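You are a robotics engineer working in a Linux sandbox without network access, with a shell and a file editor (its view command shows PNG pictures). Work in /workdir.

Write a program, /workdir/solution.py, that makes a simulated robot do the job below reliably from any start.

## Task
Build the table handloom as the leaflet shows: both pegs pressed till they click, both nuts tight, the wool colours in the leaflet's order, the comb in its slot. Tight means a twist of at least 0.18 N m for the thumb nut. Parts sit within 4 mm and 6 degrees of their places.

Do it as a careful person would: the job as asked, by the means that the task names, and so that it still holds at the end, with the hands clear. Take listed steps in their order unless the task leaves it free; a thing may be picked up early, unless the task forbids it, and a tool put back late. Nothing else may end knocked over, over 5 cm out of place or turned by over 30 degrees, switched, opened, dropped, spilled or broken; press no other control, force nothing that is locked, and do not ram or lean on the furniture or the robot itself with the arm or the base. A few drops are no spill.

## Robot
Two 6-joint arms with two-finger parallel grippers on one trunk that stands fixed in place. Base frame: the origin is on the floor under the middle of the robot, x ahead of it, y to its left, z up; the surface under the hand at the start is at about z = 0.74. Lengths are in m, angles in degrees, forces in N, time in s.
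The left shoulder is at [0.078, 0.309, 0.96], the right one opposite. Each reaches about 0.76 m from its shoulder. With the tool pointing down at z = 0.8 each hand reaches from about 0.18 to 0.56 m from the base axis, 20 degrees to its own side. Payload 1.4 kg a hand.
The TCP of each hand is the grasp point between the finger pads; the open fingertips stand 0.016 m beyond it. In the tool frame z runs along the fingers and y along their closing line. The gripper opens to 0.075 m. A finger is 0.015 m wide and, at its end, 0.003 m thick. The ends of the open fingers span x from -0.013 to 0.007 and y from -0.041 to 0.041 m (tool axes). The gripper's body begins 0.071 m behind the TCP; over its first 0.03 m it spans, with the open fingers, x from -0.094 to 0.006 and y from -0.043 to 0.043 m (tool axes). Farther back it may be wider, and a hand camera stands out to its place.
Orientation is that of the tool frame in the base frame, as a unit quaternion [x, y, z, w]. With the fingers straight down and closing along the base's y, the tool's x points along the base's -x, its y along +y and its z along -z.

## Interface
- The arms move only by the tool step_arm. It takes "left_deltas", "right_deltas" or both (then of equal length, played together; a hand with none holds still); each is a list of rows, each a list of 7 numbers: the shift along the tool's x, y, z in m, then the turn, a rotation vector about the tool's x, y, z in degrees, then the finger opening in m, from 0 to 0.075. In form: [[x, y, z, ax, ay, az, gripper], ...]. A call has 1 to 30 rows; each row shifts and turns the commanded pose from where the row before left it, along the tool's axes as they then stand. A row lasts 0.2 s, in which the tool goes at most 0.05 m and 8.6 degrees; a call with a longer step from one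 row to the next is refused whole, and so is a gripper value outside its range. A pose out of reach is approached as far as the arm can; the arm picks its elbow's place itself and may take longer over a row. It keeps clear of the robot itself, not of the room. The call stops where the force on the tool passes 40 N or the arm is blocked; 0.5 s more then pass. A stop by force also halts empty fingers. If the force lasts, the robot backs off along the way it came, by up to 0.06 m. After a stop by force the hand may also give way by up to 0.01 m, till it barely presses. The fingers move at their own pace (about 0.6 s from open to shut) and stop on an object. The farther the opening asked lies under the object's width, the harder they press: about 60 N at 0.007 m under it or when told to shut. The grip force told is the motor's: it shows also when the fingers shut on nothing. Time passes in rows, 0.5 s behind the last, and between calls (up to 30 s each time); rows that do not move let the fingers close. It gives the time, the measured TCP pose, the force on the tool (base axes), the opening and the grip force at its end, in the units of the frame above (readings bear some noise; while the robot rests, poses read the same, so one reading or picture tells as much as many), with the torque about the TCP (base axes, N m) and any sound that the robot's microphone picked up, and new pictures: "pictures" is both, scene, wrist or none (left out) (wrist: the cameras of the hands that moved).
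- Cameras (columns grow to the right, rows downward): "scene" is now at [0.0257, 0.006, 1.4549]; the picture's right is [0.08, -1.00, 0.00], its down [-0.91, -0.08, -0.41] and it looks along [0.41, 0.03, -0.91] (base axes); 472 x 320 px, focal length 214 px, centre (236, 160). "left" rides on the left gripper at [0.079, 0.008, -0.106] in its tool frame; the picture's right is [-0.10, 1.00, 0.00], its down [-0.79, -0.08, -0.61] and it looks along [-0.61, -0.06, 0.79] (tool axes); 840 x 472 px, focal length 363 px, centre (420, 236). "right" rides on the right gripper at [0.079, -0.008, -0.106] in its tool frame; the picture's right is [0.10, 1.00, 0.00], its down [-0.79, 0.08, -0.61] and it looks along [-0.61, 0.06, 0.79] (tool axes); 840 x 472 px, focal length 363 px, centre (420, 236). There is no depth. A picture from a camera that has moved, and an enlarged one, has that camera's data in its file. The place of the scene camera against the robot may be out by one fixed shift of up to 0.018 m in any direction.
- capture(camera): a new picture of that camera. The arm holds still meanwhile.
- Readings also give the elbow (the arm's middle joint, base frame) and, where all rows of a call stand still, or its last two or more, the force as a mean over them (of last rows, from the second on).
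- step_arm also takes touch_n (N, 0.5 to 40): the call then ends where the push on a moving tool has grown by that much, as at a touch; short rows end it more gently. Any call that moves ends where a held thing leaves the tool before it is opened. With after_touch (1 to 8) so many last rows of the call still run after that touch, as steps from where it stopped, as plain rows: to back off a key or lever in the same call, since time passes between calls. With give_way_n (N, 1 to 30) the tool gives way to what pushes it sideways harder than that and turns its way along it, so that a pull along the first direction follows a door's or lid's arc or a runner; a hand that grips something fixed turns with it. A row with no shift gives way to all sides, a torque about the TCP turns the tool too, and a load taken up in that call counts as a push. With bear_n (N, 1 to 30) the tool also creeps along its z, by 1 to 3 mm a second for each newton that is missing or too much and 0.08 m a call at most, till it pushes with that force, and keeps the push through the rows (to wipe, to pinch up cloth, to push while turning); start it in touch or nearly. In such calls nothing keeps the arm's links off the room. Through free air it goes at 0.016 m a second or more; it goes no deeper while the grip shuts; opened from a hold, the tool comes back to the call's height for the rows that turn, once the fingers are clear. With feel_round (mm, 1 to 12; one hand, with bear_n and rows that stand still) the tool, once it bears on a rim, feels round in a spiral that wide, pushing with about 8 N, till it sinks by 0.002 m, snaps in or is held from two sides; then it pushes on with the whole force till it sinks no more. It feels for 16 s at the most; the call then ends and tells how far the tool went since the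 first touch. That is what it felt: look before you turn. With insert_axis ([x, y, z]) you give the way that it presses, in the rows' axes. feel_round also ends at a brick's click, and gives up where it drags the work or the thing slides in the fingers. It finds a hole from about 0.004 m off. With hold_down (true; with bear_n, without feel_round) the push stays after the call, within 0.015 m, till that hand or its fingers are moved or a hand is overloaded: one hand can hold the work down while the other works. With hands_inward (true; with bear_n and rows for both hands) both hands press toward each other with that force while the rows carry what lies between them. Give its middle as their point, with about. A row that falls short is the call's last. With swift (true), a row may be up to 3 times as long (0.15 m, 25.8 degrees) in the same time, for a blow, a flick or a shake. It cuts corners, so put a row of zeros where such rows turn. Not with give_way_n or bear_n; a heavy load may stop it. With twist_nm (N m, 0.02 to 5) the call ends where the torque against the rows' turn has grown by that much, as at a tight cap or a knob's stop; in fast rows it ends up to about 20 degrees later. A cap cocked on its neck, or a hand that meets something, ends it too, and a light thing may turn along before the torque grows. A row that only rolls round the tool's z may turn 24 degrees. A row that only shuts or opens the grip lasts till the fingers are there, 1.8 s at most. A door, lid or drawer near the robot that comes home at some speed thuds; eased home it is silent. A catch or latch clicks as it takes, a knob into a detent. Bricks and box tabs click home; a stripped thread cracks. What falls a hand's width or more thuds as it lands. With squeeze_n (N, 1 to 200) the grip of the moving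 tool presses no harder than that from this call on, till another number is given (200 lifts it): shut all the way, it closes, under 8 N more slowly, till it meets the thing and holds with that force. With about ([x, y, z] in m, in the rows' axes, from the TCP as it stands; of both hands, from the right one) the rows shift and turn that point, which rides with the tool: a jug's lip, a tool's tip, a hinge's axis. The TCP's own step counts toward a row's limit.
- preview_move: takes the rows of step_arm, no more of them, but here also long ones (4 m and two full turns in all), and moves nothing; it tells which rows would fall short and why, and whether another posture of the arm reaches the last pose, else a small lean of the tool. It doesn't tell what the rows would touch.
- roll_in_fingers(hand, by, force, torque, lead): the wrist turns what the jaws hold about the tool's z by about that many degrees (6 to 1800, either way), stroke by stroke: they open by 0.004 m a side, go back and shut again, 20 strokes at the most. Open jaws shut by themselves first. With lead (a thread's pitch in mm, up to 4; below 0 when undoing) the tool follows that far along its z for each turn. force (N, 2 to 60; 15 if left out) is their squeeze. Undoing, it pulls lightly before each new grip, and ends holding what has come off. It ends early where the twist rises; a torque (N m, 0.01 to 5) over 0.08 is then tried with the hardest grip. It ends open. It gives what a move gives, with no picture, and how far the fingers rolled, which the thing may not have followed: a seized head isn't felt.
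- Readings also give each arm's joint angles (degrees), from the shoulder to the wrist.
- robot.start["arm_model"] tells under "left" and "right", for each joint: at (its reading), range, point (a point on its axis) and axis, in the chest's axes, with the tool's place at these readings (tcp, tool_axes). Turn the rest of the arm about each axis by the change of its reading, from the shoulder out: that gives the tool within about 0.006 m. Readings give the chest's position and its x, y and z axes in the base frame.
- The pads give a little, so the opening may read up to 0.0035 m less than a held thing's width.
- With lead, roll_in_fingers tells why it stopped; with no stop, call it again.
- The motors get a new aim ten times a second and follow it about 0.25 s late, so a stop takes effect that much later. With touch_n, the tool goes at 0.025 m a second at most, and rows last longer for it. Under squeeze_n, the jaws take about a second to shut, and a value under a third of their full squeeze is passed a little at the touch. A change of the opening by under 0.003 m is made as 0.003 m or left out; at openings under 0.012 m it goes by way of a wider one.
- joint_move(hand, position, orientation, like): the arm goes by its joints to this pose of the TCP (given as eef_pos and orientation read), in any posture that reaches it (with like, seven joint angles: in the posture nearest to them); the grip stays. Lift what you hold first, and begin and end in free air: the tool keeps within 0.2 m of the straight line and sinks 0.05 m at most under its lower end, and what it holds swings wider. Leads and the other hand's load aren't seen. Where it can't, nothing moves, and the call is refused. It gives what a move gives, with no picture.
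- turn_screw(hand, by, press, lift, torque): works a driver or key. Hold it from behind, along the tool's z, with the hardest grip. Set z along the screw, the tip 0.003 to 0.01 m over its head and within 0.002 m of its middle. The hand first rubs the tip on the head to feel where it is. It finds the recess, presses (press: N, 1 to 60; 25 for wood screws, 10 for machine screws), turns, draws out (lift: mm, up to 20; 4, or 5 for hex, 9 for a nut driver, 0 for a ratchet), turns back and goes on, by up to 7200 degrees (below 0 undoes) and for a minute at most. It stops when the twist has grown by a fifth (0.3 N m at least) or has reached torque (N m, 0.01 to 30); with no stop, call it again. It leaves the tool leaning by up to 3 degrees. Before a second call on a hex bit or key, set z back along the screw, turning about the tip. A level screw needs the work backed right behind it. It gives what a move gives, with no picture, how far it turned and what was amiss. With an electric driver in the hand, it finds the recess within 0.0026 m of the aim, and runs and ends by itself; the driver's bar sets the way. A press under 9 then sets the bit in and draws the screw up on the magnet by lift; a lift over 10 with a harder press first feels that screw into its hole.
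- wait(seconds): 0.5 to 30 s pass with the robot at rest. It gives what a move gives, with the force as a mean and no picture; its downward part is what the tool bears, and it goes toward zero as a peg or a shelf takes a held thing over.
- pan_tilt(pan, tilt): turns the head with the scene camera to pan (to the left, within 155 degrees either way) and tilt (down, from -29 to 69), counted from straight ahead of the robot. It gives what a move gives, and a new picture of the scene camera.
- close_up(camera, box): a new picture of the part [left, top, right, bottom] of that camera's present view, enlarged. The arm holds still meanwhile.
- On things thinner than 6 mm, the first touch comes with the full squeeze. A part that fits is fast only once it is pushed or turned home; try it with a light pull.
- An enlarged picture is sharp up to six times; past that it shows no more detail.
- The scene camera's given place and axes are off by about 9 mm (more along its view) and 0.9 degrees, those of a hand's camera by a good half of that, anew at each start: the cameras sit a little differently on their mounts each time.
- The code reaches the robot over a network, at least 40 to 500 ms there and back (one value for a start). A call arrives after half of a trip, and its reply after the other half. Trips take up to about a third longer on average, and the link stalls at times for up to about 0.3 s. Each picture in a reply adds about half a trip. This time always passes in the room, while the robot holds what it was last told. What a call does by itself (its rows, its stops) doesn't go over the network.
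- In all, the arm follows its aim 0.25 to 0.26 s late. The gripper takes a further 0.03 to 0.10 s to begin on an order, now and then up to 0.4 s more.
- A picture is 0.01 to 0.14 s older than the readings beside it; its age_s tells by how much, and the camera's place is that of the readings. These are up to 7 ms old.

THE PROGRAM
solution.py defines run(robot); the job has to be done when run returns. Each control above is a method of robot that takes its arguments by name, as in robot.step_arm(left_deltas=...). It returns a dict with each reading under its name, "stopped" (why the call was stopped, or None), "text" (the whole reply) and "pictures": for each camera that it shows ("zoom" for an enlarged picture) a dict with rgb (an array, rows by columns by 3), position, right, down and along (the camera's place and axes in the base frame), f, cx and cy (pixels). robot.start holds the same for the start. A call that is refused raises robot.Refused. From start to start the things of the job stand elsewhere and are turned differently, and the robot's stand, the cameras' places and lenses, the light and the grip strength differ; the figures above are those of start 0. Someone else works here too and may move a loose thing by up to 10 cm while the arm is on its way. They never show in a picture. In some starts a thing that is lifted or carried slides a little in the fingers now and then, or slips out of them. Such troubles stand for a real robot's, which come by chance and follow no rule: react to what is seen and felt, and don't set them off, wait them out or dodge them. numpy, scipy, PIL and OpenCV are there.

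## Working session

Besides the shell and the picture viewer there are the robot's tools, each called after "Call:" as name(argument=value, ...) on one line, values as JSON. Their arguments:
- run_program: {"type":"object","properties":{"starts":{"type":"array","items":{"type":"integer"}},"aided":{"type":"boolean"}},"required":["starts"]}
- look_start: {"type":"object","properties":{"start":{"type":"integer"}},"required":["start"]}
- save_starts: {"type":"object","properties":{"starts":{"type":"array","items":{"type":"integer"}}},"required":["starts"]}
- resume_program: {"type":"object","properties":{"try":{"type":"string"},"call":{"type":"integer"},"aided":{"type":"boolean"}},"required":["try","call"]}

Start 0 reads:
clock: 0.0
left_eef_pos: [0.2802, 0.4319, 0.9682]
left_orientation: [0.001, 1.0, 0.004, -0.002]
left_ft_force: [0.1, -0.3, 0.7]
left_torque: [-0.01, 0.01, 0.03]
left_gripper_width: 0.0751
left_grasp_force: 0.0
left_joint angles: [-26.3, 5.0, 0.0, 102.1, 72.9, 90.5, -26.3]
left_elbow: [0.0991, 0.3191, 1.2231]
right_eef_pos: [0.2385, -0.4918, 0.9683]
right_orientation: [0.003, 1.0, -0.006, 0.0]
right_ft_force: [-0.8, 0.0, 0.1]
right_torque: [-0.02, 0.0, -0.02]
right_gripper_width: 0.0751
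right_grasp_force: 0.1
right_joint angles: [-40.4, 4.4, 0.0, 102.7, 72.5, 90.6, -40.2]
right_elbow: [0.0911, -0.3258, 1.2229]
chest position: [-0.0001, -0.0002, 0.96]
chest axes: [[1.0, -0.0004, 0.0], [0.0004, 1.0, 0.0], [0.0, 0.0, 1.0]]
head pan, tilt: [4.8, 66.0]
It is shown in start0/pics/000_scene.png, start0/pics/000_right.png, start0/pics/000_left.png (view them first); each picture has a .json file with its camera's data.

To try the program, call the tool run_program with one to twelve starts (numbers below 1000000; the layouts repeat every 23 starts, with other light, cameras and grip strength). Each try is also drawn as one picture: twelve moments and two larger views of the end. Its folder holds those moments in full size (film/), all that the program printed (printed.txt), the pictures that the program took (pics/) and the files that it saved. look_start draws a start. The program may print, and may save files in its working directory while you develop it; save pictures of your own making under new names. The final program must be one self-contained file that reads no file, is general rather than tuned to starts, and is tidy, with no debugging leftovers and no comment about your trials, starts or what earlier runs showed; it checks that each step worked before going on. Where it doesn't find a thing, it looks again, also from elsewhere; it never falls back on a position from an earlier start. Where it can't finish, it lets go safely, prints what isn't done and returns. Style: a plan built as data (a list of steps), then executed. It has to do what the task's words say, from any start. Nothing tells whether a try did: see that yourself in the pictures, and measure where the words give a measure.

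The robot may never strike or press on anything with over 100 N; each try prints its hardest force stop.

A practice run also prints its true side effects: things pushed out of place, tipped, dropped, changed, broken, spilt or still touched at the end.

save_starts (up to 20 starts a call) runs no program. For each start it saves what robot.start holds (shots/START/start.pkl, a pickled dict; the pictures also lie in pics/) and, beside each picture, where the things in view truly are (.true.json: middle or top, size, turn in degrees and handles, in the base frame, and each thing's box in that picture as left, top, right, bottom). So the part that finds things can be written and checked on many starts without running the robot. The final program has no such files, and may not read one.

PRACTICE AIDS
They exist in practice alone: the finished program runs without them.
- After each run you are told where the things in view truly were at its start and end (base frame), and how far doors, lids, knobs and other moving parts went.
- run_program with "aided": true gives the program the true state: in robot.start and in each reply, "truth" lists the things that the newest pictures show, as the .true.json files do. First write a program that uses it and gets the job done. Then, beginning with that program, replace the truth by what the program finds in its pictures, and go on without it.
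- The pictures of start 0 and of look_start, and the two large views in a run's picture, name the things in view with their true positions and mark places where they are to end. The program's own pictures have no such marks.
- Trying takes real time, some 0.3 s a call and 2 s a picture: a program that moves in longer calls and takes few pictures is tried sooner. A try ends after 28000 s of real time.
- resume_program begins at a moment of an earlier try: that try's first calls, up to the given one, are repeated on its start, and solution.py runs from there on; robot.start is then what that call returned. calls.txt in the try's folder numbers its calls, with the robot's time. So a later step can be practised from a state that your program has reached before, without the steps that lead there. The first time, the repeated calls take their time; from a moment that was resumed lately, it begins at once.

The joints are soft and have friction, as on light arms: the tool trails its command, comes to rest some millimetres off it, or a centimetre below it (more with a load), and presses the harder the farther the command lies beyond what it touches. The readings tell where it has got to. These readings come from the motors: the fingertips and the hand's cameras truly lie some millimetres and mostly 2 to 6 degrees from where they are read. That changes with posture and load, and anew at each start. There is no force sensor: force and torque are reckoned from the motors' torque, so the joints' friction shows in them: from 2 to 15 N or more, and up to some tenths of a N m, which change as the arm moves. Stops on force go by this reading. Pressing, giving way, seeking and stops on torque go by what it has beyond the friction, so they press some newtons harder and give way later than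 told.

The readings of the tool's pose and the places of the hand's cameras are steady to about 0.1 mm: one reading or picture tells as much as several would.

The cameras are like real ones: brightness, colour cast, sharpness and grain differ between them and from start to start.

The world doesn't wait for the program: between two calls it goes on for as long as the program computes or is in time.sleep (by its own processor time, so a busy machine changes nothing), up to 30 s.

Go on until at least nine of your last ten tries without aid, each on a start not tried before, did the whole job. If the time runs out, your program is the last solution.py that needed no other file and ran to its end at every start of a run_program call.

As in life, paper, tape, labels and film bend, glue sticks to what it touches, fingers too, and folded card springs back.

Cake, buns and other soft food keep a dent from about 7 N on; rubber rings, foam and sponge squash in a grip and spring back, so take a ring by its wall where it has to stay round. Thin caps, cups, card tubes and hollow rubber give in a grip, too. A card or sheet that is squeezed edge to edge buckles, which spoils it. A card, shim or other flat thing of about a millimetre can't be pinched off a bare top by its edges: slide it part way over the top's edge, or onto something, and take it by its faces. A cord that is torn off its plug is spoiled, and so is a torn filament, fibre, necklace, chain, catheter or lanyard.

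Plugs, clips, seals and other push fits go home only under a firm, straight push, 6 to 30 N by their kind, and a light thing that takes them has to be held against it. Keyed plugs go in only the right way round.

```bash
cd /workdir; ls -laR . | head -50; cat start0/pics/*.json; nproc; free -g; python3 -V; pip list 2>/dev/null
```

```text
.:
total 16
drwxr-xr-x  4 agent agent 4096 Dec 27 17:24 .
drwxr-xr-x 22 root  root  4096 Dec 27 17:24 ..
drwxr-xr-x  2 agent agent 4096 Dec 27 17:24 pics
drwxr-xr-x  3 agent agent 4096 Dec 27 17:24 start0

./pics:
total 8
drwxr-xr-x 2 agent agent 4096 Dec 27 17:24 .
drwxr-xr-x 4 agent agent 4096 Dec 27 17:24 ..

./start0:
total 12
drwxr-xr-x 3 agent agent 4096 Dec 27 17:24 .
drwxr-xr-x 4 agent agent 4096 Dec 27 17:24 ..
drwxr-xr-x 2 agent agent 4096 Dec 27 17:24 pics

./start0/pics:
total 1428
drwxr-xr-x 2 agent agent   4096 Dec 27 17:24 .
drwxr-xr-x 3 agent agent   4096 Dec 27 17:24 ..
-rw-r--r-- 1 agent agent    195 Jan  1  1970 000_left.json
-rw-r--r-- 1 agent agent 536515 Jan  1  1970 000_left.png
-rw-r--r-- 1 agent agent    195 Jan  1  1970 000_right.json
-rw-r--r-- 1 agent agent 643778 Jan  1  1970 000_right.png
-rw-r--r-- 1 agent agent    197 Jan  1  1970 000_scene.json
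-rw-r--r-- 1 agent agent 254569 Jan  1  1970 000_scene.png
{"position": [0.2004, 0.44, 1.0741], "right": [0.0996, 0.995, 0.0073], "down": [0.789, -0.0835, 0.6087], "along": [0.6063, -0.0548, -0.7934], "f": 363.4, "cx": 420.0, "cy": 236.0, "age_s": 0.082}{"position": [0.1594, -0.4983, 1.075], "right": [-0.0916, 0.9957, -0.0122], "down": [0.7883, 0.08, 0.61], "along": [0.6084, 0.0462, -0.7923], "f": 363.4, "cx": 420.0, "cy": 236.0, "age_s": 0.075}{"position": [0.0257, 0.006, 1.4549], "right": [0.0838, -0.9965, 0.0], "down": [-0.9103, -0.0766, -0.4069], "along": [0.4055, 0.0341, -0.9135], "f": 214.4, "cx": 236.0, "cy": 160.0, "age_s": 0.092}2
               total        used        free      shared  buff/cache   available
Mem:               3           0           3           0           0           3
Swap:              0           0           0
Python 3.13.15
```

View /workdir/start0/pics/000_scene.png

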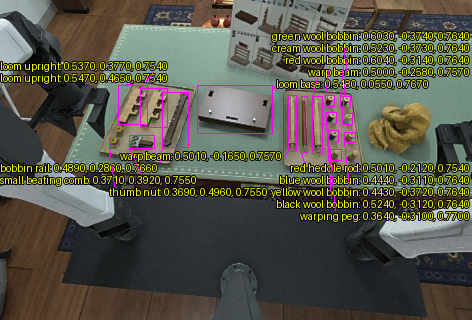

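View /workdir/start0/pics/000_right.png

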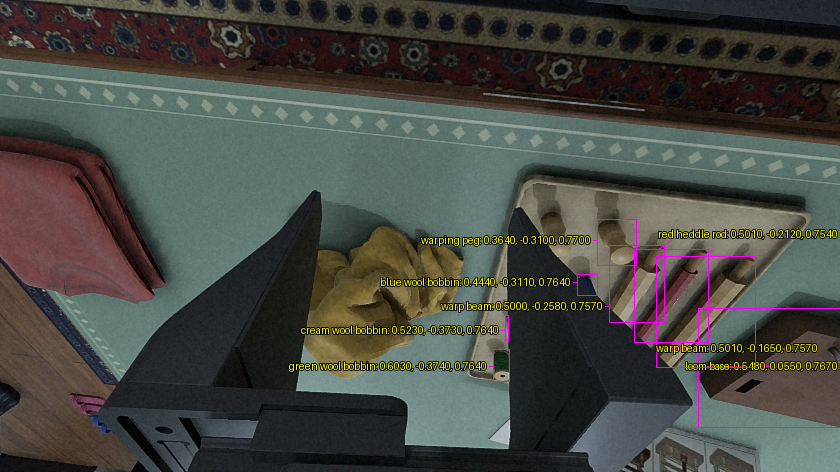

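View /workdir/start0/pics/000_left.png

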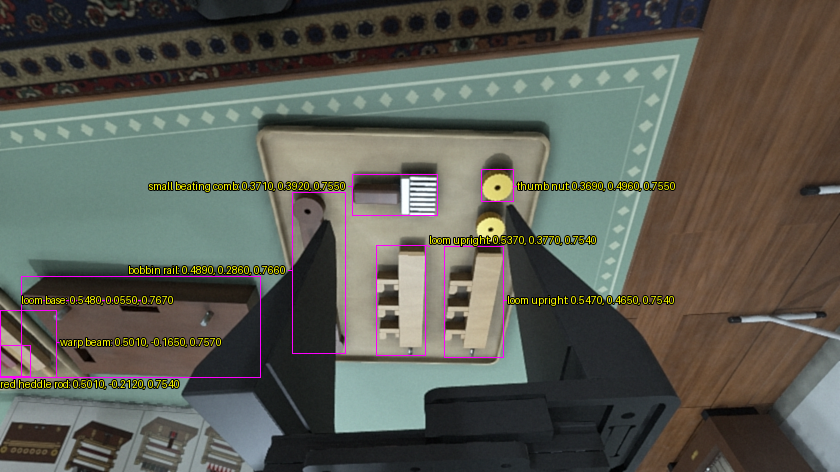

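Call:
save_starts(starts=[0,1,2,3,4,5,6,7,8,9,10,11])

```text
shots/0: start.pkl, pics/000_scene.true.json, pics/000_right.true.json, pics/000_left.true.json
shots/1: start.pkl, pics/000_scene.true.json, pics/000_right.true.json, pics/000_left.true.json
shots/2: start.pkl, pics/000_scene.true.json, pics/000_right.true.json, pics/000_left.true.json
shots/3: start.pkl, pics/000_scene.true.json, pics/000_right.true.json, pics/000_left.true.json
shots/4: start.pkl, pics/000_scene.true.json, pics/000_right.true.json, pics/000_left.true.json
shots/5: start.pkl, pics/000_scene.true.json, pics/000_right.true.json, pics/000_left.true.json
shots/6: start.pkl, pics/000_scene.true.json, pics/000_right.true.json, pics/000_left.true.json
shots/7: start.pkl, pics/000_scene.true.json, pics/000_right.true.json, pics/000_left.true.json
shots/8: start.pkl, pics/000_scene.true.json, pics/000_right.true.json, pics/000_left.true.json
shots/9: start.pkl, pics/000_scene.true.json, pics/000_right.true.json, pics/000_left.true.json
shots/10: start.pkl, pics/000_scene.true.json, pics/000_right.true.json, pics/000_left.true.json
shots/11: start.pkl, pics/000_scene.true.json, pics/000_right.true.json, pics/000_left.true.json
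```

Call:
look_start(start=1)

```text
clock: 0.0
left_eef_pos: [0.2684, 0.4562, 0.9686]
left_orientation: [-0.001, 1.0, 0.007, 0.0]
left_ft_force: [0.4, 0.2, 0.4]
left_torque: [-0.01, 0.01, 0.01]
left_gripper_width: 0.075
left_grasp_force: 0.0
left_joint angles: [-31.4, 5.0, 0.0, 101.9, 72.6, 90.7, -31.3]
left_elbow: [0.0968, 0.3219, 1.2229]
right_eef_pos: [0.256, -0.4706, 0.9698]
right_orientation: [0.003, 1.0, -0.008, -0.001]
right_ft_force: [0.6, 0.3, -0.2]
right_torque: [0.0, 0.0, 0.02]
right_gripper_width: 0.075
right_grasp_force: 0.1
right_joint angles: [-35.0, 4.6, 0.0, 102.2, 72.8, 90.8, -34.7]
right_elbow: [0.094, -0.324, 1.223]
chest position: [-0.0002, 0.0, 0.9601]
chest axes: [[1.0, 0.0, 0.0], [0.0, 1.0, 0.0], [0.0, 0.0, 1.0]]
head pan, tilt: [10.7, 57.0]
pictures: runs/002_start1/pics/000_scene.png, runs/002_start1/pics/000_right.png, runs/002_start1/pics/000_left.png
```

```bash
cd /workdir; ls -R runs | head -30; for f in shots/0/pics/*.true.json; do echo $f; cat $f; echo; done; python3 -c "
import pickle
d=pickle.load(open('shots/0/start.pkl','rb'))
for k,v in d.items():
    if k=='pictures':
        for c,p in v.items(): print(c,{a:(b if a!='rgb' else b.shape) for a,b in p.items()})
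    else: print(k,':',v)
"
```

```text
runs:
002_start1

runs/002_start1:
pics

runs/002_start1/pics:
000_left.json
000_left.png
000_right.json
000_right.png
000_scene.json
000_scene.png
shots/0/pics/000_left.true.json
{"time_s": 0.0, "things": [{"name": "loom base", "centre": [0.548, 0.055, 0.767], "size": [0.264, 0.156, 0.054], "yaw": -99.0, "tilt": 0, "foot_top_z": [0.74, 0.794], "box": [21, 276, 260, 377]}, {"name": "warp beam", "centre": [0.501, -0.165, 0.757], "size": [0.252, 0.023, 0.023], "yaw": -1.0, "tilt": 0, "foot_top_z": [0.746, 0.769], "box": [0, 310, 56, 377]}, {"name": "red heddle rod", "centre": [0.501, -0.212, 0.754], "size": [0.252, 0.016, 0.016], "yaw": -1.0, "tilt": 0, "foot_top_z": [0.746, 0.762], "box": [0, 345, 30, 376]}, {"name": "warp beam", "centre": [0.5, -0.258, 0.757], "size": [0.252, 0.023, 0.023], "yaw": -1.0, "tilt": 0, "foot_top_z": [0.746, 0.769]}, {"name": "loom upright", "centre": [0.547, 0.465, 0.754], "size": [0.016, 0.057, 0.192], "yaw": -93.0, "tilt": 90, "foot_top_z": [0.746, 0.762], "box": [444, 246, 503, 357]}, {"name": "loom upright", "centre": [0.537, 0.377, 0.754], "size": [0.016, 0.057, 0.192], "yaw": -93.0, "tilt": 90, "foot_top_z": [0.746, 0.762], "box": [376, 245, 425, 355]}, {"name": "bobbin rail", "centre": [0.489, 0.286, 0.766], "size": [0.252, 0.03, 0.04], "yaw": -7.0, "tilt": 0, "foot_top_z": [0.746, 0.786], "box": [292, 192, 345, 353]}, {"name": "red wool bobbin", "centre": [0.604, -0.314, 0.764], "size": [0.023, 0.023, 0.036], "yaw": -91.0, "tilt": 0, "foot_top_z": [0.746, 0.782]}, {"name": "blue wool bobbin", "centre": [0.444, -0.311, 0.764], "size": [0.023, 0.023, 0.036], "yaw": -91.0, "tilt": 0, "foot_top_z": [0.746, 0.782]}, {"name": "cream wool bobbin", "centre": [0.523, -0.373, 0.764], "size": [0.023, 0.023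, 0.036], "yaw": -91.0, "tilt": 0, "foot_top_z": [0.746, 0.782]}, {"name": "green wool bobbin", "centre": [0.603, -0.374, 0.764], "size": [0.023, 0.023, 0.036], "yaw": -91.0, "tilt": 0, "foot_top_z": [0.746, 0.782]}, {"name": "yellow wool bobbin", "centre": [0.443, -0.372, 0.764], "size": [0.023, 0.023, 0.036], "yaw": -91.0, "tilt": 0, "foot_top_z": [0.746, 0.782]}, {"name": "black wool bobbin", "centre": [0.524, -0.312, 0.764], "size": [0.023, 0.023, 0.036], "yaw": -91.0, "tilt": 0, "foot_top_z": [0.746, 0.782]}, {"name": "small beating comb", "centre": [0.371, 0.392, 0.755], "size": [0.044, 0.018, 0.085], "yaw": 173.0, "tilt": 90, "foot_top_z": [0.746, 0.764], "box": [352, 174, 437, 215]}, {"name": "warping peg", "centre": [0.364, -0.31, 0.77], "size": [0.022, 0.022, 0.049], "yaw": -91.0, "tilt": 0, "foot_top_z": [0.746, 0.795]}, {"name": "thumb nut", "centre": [0.369, 0.496, 0.755], "size": [0.029, 0.029, 0.018], "yaw": -97.0, "tilt": 0, "foot_top_z": [0.746, 0.764], "box": [481, 169, 513, 201]}]}
shots/0/pics/000_right.true.json
{"time_s": 0.0, "things": [{"name": "loom base", "centre": [0.548, 0.055, 0.767], "size": [0.264, 0.156, 0.054], "yaw": -99.0, "tilt": 0, "foot_top_z": [0.74, 0.794], "box": [698, 308, 840, 427]}, {"name": "warp beam", "centre": [0.501, -0.165, 0.757], "size": [0.252, 0.023, 0.023], "yaw": -1.0, "tilt": 0, "foot_top_z": [0.746, 0.769], "box": [656, 256, 755, 367]}, {"name": "red heddle rod", "centre": [0.501, -0.212, 0.754], "size": [0.252, 0.016, 0.016], "yaw": -1.0, "tilt": 0, "foot_top_z": [0.746, 0.762], "box": [634, 249, 708, 342]}, {"name": "warp beam", "centre": [0.5, -0.258, 0.757], "size": [0.252, 0.023, 0.023], "yaw": -1.0, "tilt": 0, "foot_top_z": [0.746, 0.769], "box": [609, 245, 664, 322]}, {"name": "loom upright", "centre": [0.547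, 0.465, 0.754], "size": [0.016, 0.057, 0.192], "yaw": -93.0, "tilt": 90, "foot_top_z": [0.746, 0.762]}, {"name": "loom upright", "centre": [0.537, 0.377, 0.754], "size": [0.016, 0.057, 0.192], "yaw": -93.0, "tilt": 90, "foot_top_z": [0.746, 0.762]}, {"name": "bobbin rail", "centre": [0.489, 0.286, 0.766], "size": [0.252, 0.03, 0.04], "yaw": -7.0, "tilt": 0, "foot_top_z": [0.746, 0.786]}, {"name": "red wool bobbin", "centre": [0.604, -0.314, 0.764], "size": [0.023, 0.023, 0.036], "yaw": -91.0, "tilt": 0, "foot_top_z": [0.746, 0.782]}, {"name": "blue wool bobbin", "centre": [0.444, -0.311, 0.764], "size": [0.023, 0.023, 0.036], "yaw": -91.0, "tilt": 0, "foot_top_z": [0.746, 0.782], "box": [577, 274, 597, 295]}, {"name": "cream wool bobbin", "centre": [0.523, -0.373, 0.764], "size": [0.023, 0.023, 0.036], "yaw": -91.0, "tilt": 0, "foot_top_z": [0.746, 0.782], "box": [505, 315, 508, 340]}, {"name": "green wool bobbin", "centre": [0.603, -0.374, 0.764], "size": [0.023, 0.023, 0.036], "yaw": -91.0, "tilt": 0, "foot_top_z": [0.746, 0.782], "box": [493, 349, 509, 381]}, {"name": "yellow wool bobbin", "centre": [0.443, -0.372, 0.764], "size": [0.023, 0.023, 0.036], "yaw": -91.0, "tilt": 0, "foot_top_z": [0.746, 0.782]}, {"name": "black wool bobbin", "centre": [0.524, -0.312, 0.764], "size": [0.023, 0.023, 0.036], "yaw": -91.0, "tilt": 0, "foot_top_z": [0.746, 0.782]}, {"name": "small beating comb", "centre": [0.371, 0.392, 0.755], "size": [0.044, 0.018, 0.085], "yaw": 173.0, "tilt": 90, "foot_top_z": [0.746, 0.764]}, {"name": "warping peg", "centre": [0.364, -0.31, 0.77], "size": [0.022, 0.022, 0.049], "yaw": -91.0, "tilt": 0, "foot_top_z": [0.746, 0.795], "box": [597, 219, 636, 265]}, {"name": "thumb nut", "centre": [0.369, 0.496, 0.755], "size": [0.029, 0.029, 0.018], "yaw": -97.0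, "tilt": 0, "foot_top_z": [0.746, 0.764]}]}
shots/0/pics/000_scene.true.json
{"time_s": 0.0, "things": [{"name": "loom base", "centre": [0.548, 0.055, 0.767], "size": [0.264, 0.156, 0.054], "yaw": -99.0, "tilt": 0, "foot_top_z": [0.74, 0.794], "box": [197, 85, 272, 133]}, {"name": "warp beam", "centre": [0.501, -0.165, 0.757], "size": [0.252, 0.023, 0.023], "yaw": -1.0, "tilt": 0, "foot_top_z": [0.746, 0.769], "box": [288, 95, 296, 151]}, {"name": "red heddle rod", "centre": [0.501, -0.212, 0.754], "size": [0.252, 0.016, 0.016], "yaw": -1.0, "tilt": 0, "foot_top_z": [0.746, 0.762], "box": [301, 96, 307, 152]}, {"name": "warp beam", "centre": [0.5, -0.258, 0.757], "size": [0.252, 0.023, 0.023], "yaw": -1.0, "tilt": 0, "foot_top_z": [0.746, 0.769], "box": [312, 96, 322, 153]}, {"name": "loom upright", "centre": [0.547, 0.465, 0.754], "size": [0.016, 0.057, 0.192], "yaw": -93.0, "tilt": 90, "foot_top_z": [0.746, 0.762], "box": [118, 85, 147, 124]}, {"name": "loom upright", "centre": [0.537, 0.377, 0.754], "size": [0.016, 0.057, 0.192], "yaw": -93.0, "tilt": 90, "foot_top_z": [0.746, 0.762], "box": [140, 88, 167, 127]}, {"name": "bobbin rail", "centre": [0.489, 0.286, 0.766], "size": [0.252, 0.03, 0.04], "yaw": -7.0, "tilt": 0, "foot_top_z": [0.746, 0.786], "box": [162, 92, 188, 147]}, {"name": "red wool bobbin", "centre": [0.604, -0.314, 0.764], "size": [0.023, 0.023, 0.036], "yaw": -91.0, "tilt": 0, "foot_top_z": [0.746, 0.782], "box": [325, 95, 334, 106]}, {"name": "blue wool bobbin", "centre": [0.444, -0.311, 0.764], "size": [0.023, 0.023, 0.036], "yaw": -91.0, "tilt": 0, "foot_top_z": [0.746, 0.782], "box": [328, 130, 338, 141]}, {"name": "cream wool bobbin", "centre": [0.523, -0.373, 0.764], "size": [0.023, 0.023, 0.036], "yaw": -91.0, "tilt": 0, "foot_top_z": [0.746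, 0.782], "box": [342, 113, 352, 124]}, {"name": "green wool bobbin", "centre": [0.603, -0.374, 0.764], "size": [0.023, 0.023, 0.036], "yaw": -91.0, "tilt": 0, "foot_top_z": [0.746, 0.782], "box": [340, 96, 350, 107]}, {"name": "yellow wool bobbin", "centre": [0.443, -0.372, 0.764], "size": [0.023, 0.023, 0.036], "yaw": -91.0, "tilt": 0, "foot_top_z": [0.746, 0.782], "box": [344, 132, 355, 142]}, {"name": "black wool bobbin", "centre": [0.524, -0.312, 0.764], "size": [0.023, 0.023, 0.036], "yaw": -91.0, "tilt": 0, "foot_top_z": [0.746, 0.782], "box": [326, 112, 336, 123]}, {"name": "small beating comb", "centre": [0.371, 0.392, 0.755], "size": [0.044, 0.018, 0.085], "yaw": 173.0, "tilt": 90, "foot_top_z": [0.746, 0.764], "box": [129, 135, 154, 148]}, {"name": "warping peg", "centre": [0.364, -0.31, 0.77], "size": [0.022, 0.022, 0.049], "yaw": -91.0, "tilt": 0, "foot_top_z": [0.746, 0.795], "box": [330, 149, 341, 160]}, {"name": "thumb nut", "centre": [0.369, 0.496, 0.755], "size": [0.029, 0.029, 0.018], "yaw": -97.0, "tilt": 0, "foot_top_z": [0.746, 0.764], "box": [109, 137, 119, 145]}]}
stopped : None
text : clock: 0.0
left_eef_pos: [0.2802, 0.4319, 0.9682]
left_orientation: [0.001, 1.0, 0.004, -0.002]
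left_ft_force: [0.1, -0.3, 0.7]
left_torque: [-0.01, 0.01, 0.03]
left_gripper_width: 0.0751
left_grasp_force: 0.0
left_joint angles: [-26.3, 5.0, 0.0, 102.1, 72.9, 90.5, -26.3]
left_elbow: [0.0991, 0.3191, 1.2231]
right_eef_pos: [0.2385, -0.4918, 0.9683]
right_orientation: [0.003, 1.0, -0.006, 0.0]
right_ft_force: [-0.8, 0.0, 0.1]
right_torque: [-0.02, 0.0, -0.02]
right_gripper_width: 0.0751
right_grasp_force: 0.1
right_joint angles: [-40.4, 4.4, 0.0, 102.7, 72.5, 90.6, -40.2]
right_elbow: [0.0911, -0.3258, 1.2229]
chest position: [-0.0001, -0.0002, 0.96]
chest axes: [[1.0, -0.0004, 0.0], [0.0004, 1.0, 0.0], [0.0, 0.0, 1.0]]
head pan, tilt: [4.8, 66.0]
clock : 0.0
left_eef_pos : [0.2802, 0.4319, 0.9682]
left_orientation : [0.001, 1.0, 0.004, -0.002]
left_ft_force : [0.1, -0.3, 0.7]
left_torque : [-0.01, 0.01, 0.03]
left_gripper_width : 0.0751
left_grasp_force : 0.0
left_joint angles : [-26.3, 5.0, 0.0, 102.1, 72.9, 90.5, -26.3]
left_elbow : [0.0991, 0.3191, 1.2231]
right_eef_pos : [0.2385, -0.4918, 0.9683]
right_orientation : [0.003, 1.0, -0.006, 0.0]
right_ft_force : [-0.8, 0.0, 0.1]
right_torque : [-0.02, 0.0, -0.02]
right_gripper_width : 0.0751
right_grasp_force : 0.1
right_joint angles : [-40.4, 4.4, 0.0, 102.7, 72.5, 90.6, -40.2]
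right_elbow : [0.0911, -0.3258, 1.2229]
chest position : [-0.0001, -0.0002, 0.96]
chest axes : [[1.0, -0.0004, 0.0], [0.0004, 1.0, 0.0], [0.0, 0.0, 1.0]]
head pan, tilt : [4.8, 66.0]
scene {'position': array([0.0257, 0.006 , 1.4549]), 'right': array([ 0.0838, -0.9965,  0.    ]), 'down': array([-0.9103, -0.0766, -0.4069]), 'along': array([ 0.4055,  0.0341, -0.9135]), 'f': 214.4, 'cx': 236.0, 'cy': 160.0, 'age_s': 0.092, 'rgb': (320, 472, 3)}
right {'position': array([ 0.1594, -0.4983,  1.075 ]), 'right': array([-0.0916,  0.9957, -0.0122]), 'down': array([0.7883, 0.08  , 0.61  ]), 'along': array([ 0.6084,  0.0462, -0.7923]), 'f': 363.4, 'cx': 420.0, 'cy': 236.0, 'age_s': 0.075, 'rgb': (472, 840, 3)}
left {'position': array([0.2004, 0.44  , 1.0741]), 'right': array([0.0996, 0.995 , 0.0073]), 'down': array([ 0.789 , -0.0835,  0.6087]), 'along': array([ 0.6063, -0.0548, -0.7934]), 'f': 363.4, 'cx': 420.0, 'cy': 236.0, 'age_s': 0.082, 'rgb': (472, 840, 3)}
arm_model : {'left': {'at': [-26.28, 5.02, 0.0, 102.07, 72.86, 90.47, -26.31], 'range': [[-148.0, 173.0], [-88.0, 118.0], [0.0, 0.0], [2.0, 175.0], [-88.0, 88.0], [2.0, 178.0], [-118.0, 118.0]], 'point': [[0.06, 0.3, -0.0409], [0.0779, 0.3088, 0.0], [0.0779, 0.3088, 0.0], [0.0986, 0.3191, 0.263], [0.3244, 0.4305, 0.2484], [0.3599, 0.4481, 0.1744], [0.3244, 0.4309, 0.1391]], 'axis': [[0.0, 0.0, -1.0], [-0.4427, 0.8967, 0.0], [0.0, 0.0, 0.0], [-0.4427, 0.8967, 0.0], [-0.4427, 0.8967, 0.0], [0.8967, 0.4427, 0.001], [0.0027, -0.0077, 1.0]], 'slides': [False, False, False, False, False, False, False], 'tcp': [0.28, 0.4319, 0.0082], 'tool_axes': [[-1.0, 0.0005, 0.0027], [0.0006, 1.0, 0.0077], [-0.0027, 0.0077, -1.0]]}, 'right': {'at': [-40.42, 4.44, 0.0, 102.67, 72.47, 90.56, -40.17], 'range': [[-148.0, 173.0], [-88.0, 118.0], [0.0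, 0.0], [2.0, 175.0], [-88.0, 88.0], [2.0, 178.0], [-118.0, 118.0]], 'point': [[0.06, -0.3, -0.0409], [0.0752, -0.3129, 0.0], [0.0752, -0.3129, 0.0], [0.0908, -0.3262, 0.2632], [0.2825, -0.4895, 0.2485], [0.313, -0.5155, 0.1748], [0.2829, -0.4903, 0.1392]], 'axis': [[0.0, 0.0, 1.0], [0.6484, 0.7613, 0.0], [0.0, 0.0, 0.0], [0.6484, 0.7613, 0.0], [0.6484, 0.7613, 0.0], [-0.7613, 0.6484, -0.0074], [-0.0007, -0.0122, -0.9999]], 'slides': [False, False, False, False, False, False, False], 'tcp': [0.2388, -0.4917, 0.0082], 'tool_axes': [[-1.0, 0.0045, 0.0006], [0.0045, 0.9999, -0.0122], [-0.0007, -0.0122, -0.9999]]}}
```

View /workdir/runs/002_start1/pics/000_scene.png

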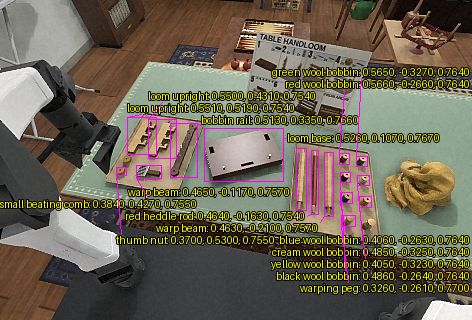

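```bash
cd /workdir; cat > solution.py <<'EOF'
import numpy as np
from PIL import Image
def proj(p, X):
    d = np.asarray(X) - p['position']
    z = d @ p['along']
    return p['cx'] + p['f'] * (d @ p['right']) / z, p['cy'] + p['f'] * (d @ p['down']) / z
def run(robot):
    r = robot.pan_tilt(pan=0, tilt=45)
    print(r['text'])
    p = r['pictures']['scene']
    Image.fromarray(p['rgb']).save('a_scene.png')
    def zoom(name, X, w):
        u, v = proj(p, X)
        r = robot.close_up(camera='scene', box=[int(u - w), int(v - w*.68), int(u + w), int(v + w*.68)])
        z = r['pictures']['zoom']
        print(name, {k: (x if k != 'rgb' else x.shape) for k, x in z.items()})
        Image.fromarray(z['rgb']).save(name + '.png')
        return r
    r = zoom('leaf', [0.76, -0.12, 0.88], 70)
    print(r['text'])
    zoom('leaf2', [0.76, -0.12, 0.88], 39)
    zoom('base', [0.548, 0.055, 0.767], 45)
    zoom('left', [0.48, 0.38, 0.767], 60)
    zoom('right', [0.48, -0.27, 0.767], 60)
EOF
cat shots/1/pics/000_scene.true.json | head -c 300
```

```text
{"time_s": 0.0, "things": [{"name": "loom base", "centre": [0.526, 0.107, 0.767], "size": [0.264, 0.156, 0.054], "yaw": -63.0, "tilt": 0, "foot_top_z": [0.74, 0.794], "box": [204, 128, 283, 181]}, {"name": "warp beam", "centre": [0.465, -0.117, 0.757], "size": [0.252, 0.023, 0.023], "yaw": -1.0, "ti
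```

Call:
run_program(starts=[0], aided=true)

```text
start 0: the program ran to its end; ended at 4 s after 6 calls; force stops 0; side effects: none; picture: runs/003_start0/film.png
truly, at the start (base frame, m): loom base middle [0.548, 0.055, 0.767], turned -99.0 degrees; warp beam middle [0.501, -0.165, 0.757], turned -1.0 degrees; red heddle rod middle [0.501, -0.212, 0.754], turned -1.0 degrees; warp beam middle [0.5, -0.258, 0.757], turned -1.0 degrees; loom upright middle [0.547, 0.465, 0.754], turned -93.0 degrees; loom upright middle [0.537, 0.377, 0.754], turned -93.0 degrees; bobbin rail middle [0.489, 0.286, 0.766], turned -7.0 degrees; red wool bobbin middle [0.604, -0.314, 0.764], turned -91.0 degrees; blue wool bobbin middle [0.444, -0.311, 0.764], turned -91.0 degrees; cream wool bobbin middle [0.523, -0.373, 0.764], turned -91.0 degrees; green wool bobbin middle [0.603, -0.374, 0.764], turned -91.0 degrees; yellow wool bobbin middle [0.443, -0.372, 0.764], turned -91.0 degrees; black wool bobbin middle [0.524, -0.312, 0.764], turned -91.0 degrees; small beating comb middle [0.371, 0.392, 0.755], turned 173.0 degrees; warping peg middle [0.364, -0.31, 0.77], turned -91.0 degrees; thumb nut middle [0.369, 0.496, 0.755], turned -97.0 degrees
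truly, at the end (base frame, m): loom base middle [0.548, 0.055, 0.767], turned -99.0 degrees; warp beam middle [0.501, -0.165, 0.757], turned -1.0 degrees; red heddle rod middle [0.501, -0.212, 0.754], turned -1.0 degrees; warp beam middle [0.5, -0.258, 0.757], turned -1.0 degrees; loom upright middle [0.547, 0.465, 0.754], turned -93.0 degrees; loom upright middle [0.537, 0.377, 0.754], turned -93.0 degrees; bobbin rail middle [0.489, 0.286, 0.766], turned -7.0 degrees; red wool bobbin middle [0.604, -0.314, 0.764], turned -91.0 degrees; blue wool bobbin middle [0.444, -0.311, 0.764], turned -91.0 degrees; cream wool bobbin middle [0.523, -0.373, 0.764], turned -91.0 degrees; green wool bobbin middle [0.603, -0.374, 0.764], turned -91.0 degrees; yellow wool bobbin middle [0.443, -0.372, 0.764], turned -91.0 degrees; black wool bobbin middle [0.524, -0.312, 0.764], turned -91.0 degrees; small beating comb middle [0.371, 0.392, 0.755], turned 173.0 degrees; warping peg middle [0.364, -0.31, 0.77], turned -91.0 degrees; thumb nut middle [0.369, 0.496, 0.755], turned -97.0 degrees
clock: 1.4
left_eef_pos: [0.2801, 0.432, 0.9682]
left_orientation: [0.0, 1.0, 0.004, -0.001]
left_ft_force: [0.4, -0.2, 0.3]
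left_torque: [0.02, -0.01, -0.01]
left_gripper_width: 0.0751
left_grasp_force: 0.0
left_joint angles: [-26.3, 5.0, 0.0, 102.1, 72.8, 90.5, -26.3]
left_elbow: [0.0991, 0.3191, 1.2231]
right_eef_pos: [0.2386, -0.4917, 0.9683]
right_orientation: [0.003, 1.0, -0.006, 0.0]
right_ft_force: [-0.2, 0.7, 0.2]
right_torque: [0.03, -0.02, 0.0]
right_gripper_width: 0.0751
right_grasp_force: 0.0
right_joint angles: [-40.4, 4.4, 0.0, 102.7, 72.5, 90.6, -40.2]
right_elbow: [0.0911, -0.3258, 1.2229]
chest position: [-0.0001, -0.0002, 0.96]
chest axes: [[1.0, 0.0, 0.0], [0.0, 1.0, 0.0], [0.0, 0.0, 1.0]]
head pan, tilt: [-0.1, 45.0]
leaf {'position': array([ 5.7100e-02, -1.0000e-04,  1.4873e+00]), 'right': array([-0.001, -1.   ,  0.   ]), 'down': array([-7.072e-01,  7.000e-04, -7.070e-01]), 'along': array([ 7.070e-01, -7.000e-04, -7.072e-01]), 'f': 722.1, 'cx': 145.1, 'cy': 215.6, 'age_s': 0.098, 'rgb': (320, 472, 3)}
3.37 times; it has an f, cx and cy of its own
leaf2 {'position': array([ 5.7100e-02, -2.0000e-04,  1.4873e+00]), 'right': array([-0.001, -1.   ,  0.   ]), 'down': array([-7.072e-01,  7.000e-04, -7.070e-01]), 'along': array([ 7.070e-01, -7.000e-04, -7.072e-01]), 'f': 1294.3, 'cx': 73.0, 'cy': 259.6, 'age_s': 0.089, 'rgb': (320, 472, 3)}
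base {'position': array([ 5.7100e-02, -2.0000e-04,  1.4873e+00]), 'right': array([-0.001, -1.   ,  0.   ]), 'down': array([-7.072e-01,  7.000e-04, -7.070e-01]), 'along': array([ 7.070e-01, -7.000e-04, -7.072e-01]), 'f': 1106.4, 'cx': 308.3, 'cy': -46.5, 'age_s': 0.09, 'rgb': (320, 472, 3)}
left {'position': array([ 5.7100e-02, -2.0000e-04,  1.4873e+00]), 'right': array([-0.001, -1.   ,  0.   ]), 'down': array([-7.072e-01,  7.000e-04, -7.070e-01]), 'along': array([ 7.070e-01, -7.000e-04, -7.072e-01]), 'f': 836.6, 'cx': 630.1, 'cy': -54.6, 'age_s': 0.097, 'rgb': (320, 472, 3)}
right {'position': array([ 5.7100e-02, -2.0000e-04,  1.4873e+00]), 'right': array([-0.001, -1.   ,  0.   ]), 'down': array([-7.072e-01,  7.000e-04, -7.070e-01]), 'along': array([ 7.070e-01, -7.000e-04, -7.072e-01]), 'f': 836.6, 'cx': -41.1, 'cy': -54.6, 'age_s': 0.078, 'rgb': (320, 472, 3)}
```

```bash
cd /workdir; ls -R runs/003_start0; cat runs/003_start0/calls.txt
```

```text
runs/003_start0:
a_scene.png
base.png
calls.txt
film
film.png
leaf.png
leaf2.png
left.png
pics
printed.txt
right.png
solution.py

runs/003_start0/film:
00_0s.png
01_0s.png
02_0s.png
03_1s.png
04_1s.png
05_1s.png
06_1s.png
07_1s.png
08_1s.png
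09_4s.png
10_4s.png
11_4s.png

runs/003_start0/pics:
000_left.json
000_left.png
000_right.json
000_right.png
000_scene.json
000_scene.png
001_scene.json
001_scene.png
002_zoom.json
002_zoom.png
003_zoom.json
003_zoom.png
004_zoom.json
004_zoom.png
005_zoom.json
005_zoom.png
006_zoom.json
006_zoom.png
1 1.4 s pan_tilt
2 1.8 s close_up
3 2.2 s close_up
4 2.6 s close_up
5 3.0 s close_up
6 3.4 s close_up
```

```bash
cd /workdir; mkdir -p v; cat > mont.py <<'EOF'
import sys
from PIL import Image
# usage: mont.py out cols scale files...
out, cols, scale = sys.argv[1], int(sys.argv[2]), float(sys.argv[3])
ims = [Image.open(f).convert('RGB') for f in sys.argv[4:]]
ims = [i.resize((int(i.width*scale), int(i.height*scale)), Image.LANCZOS) for i in ims]
w = max(i.width for i in ims); h = max(i.height for i in ims)
rows = (len(ims)+cols-1)//cols
M = Image.new('RGB', (w*cols, h*rows))
for k, i in enumerate(ims): M.paste(i, ((k%cols)*w, (k//cols)*h))
M.save(out)
EOF
R=runs/003_start0; python3 mont.py v/a.png 2 1.8 $R/leaf.png $R/base.png $R/left.png $R/right.png; python3 mont.py v/b.png 1 3 $R/leaf2.png
```

```text
(no output)
```

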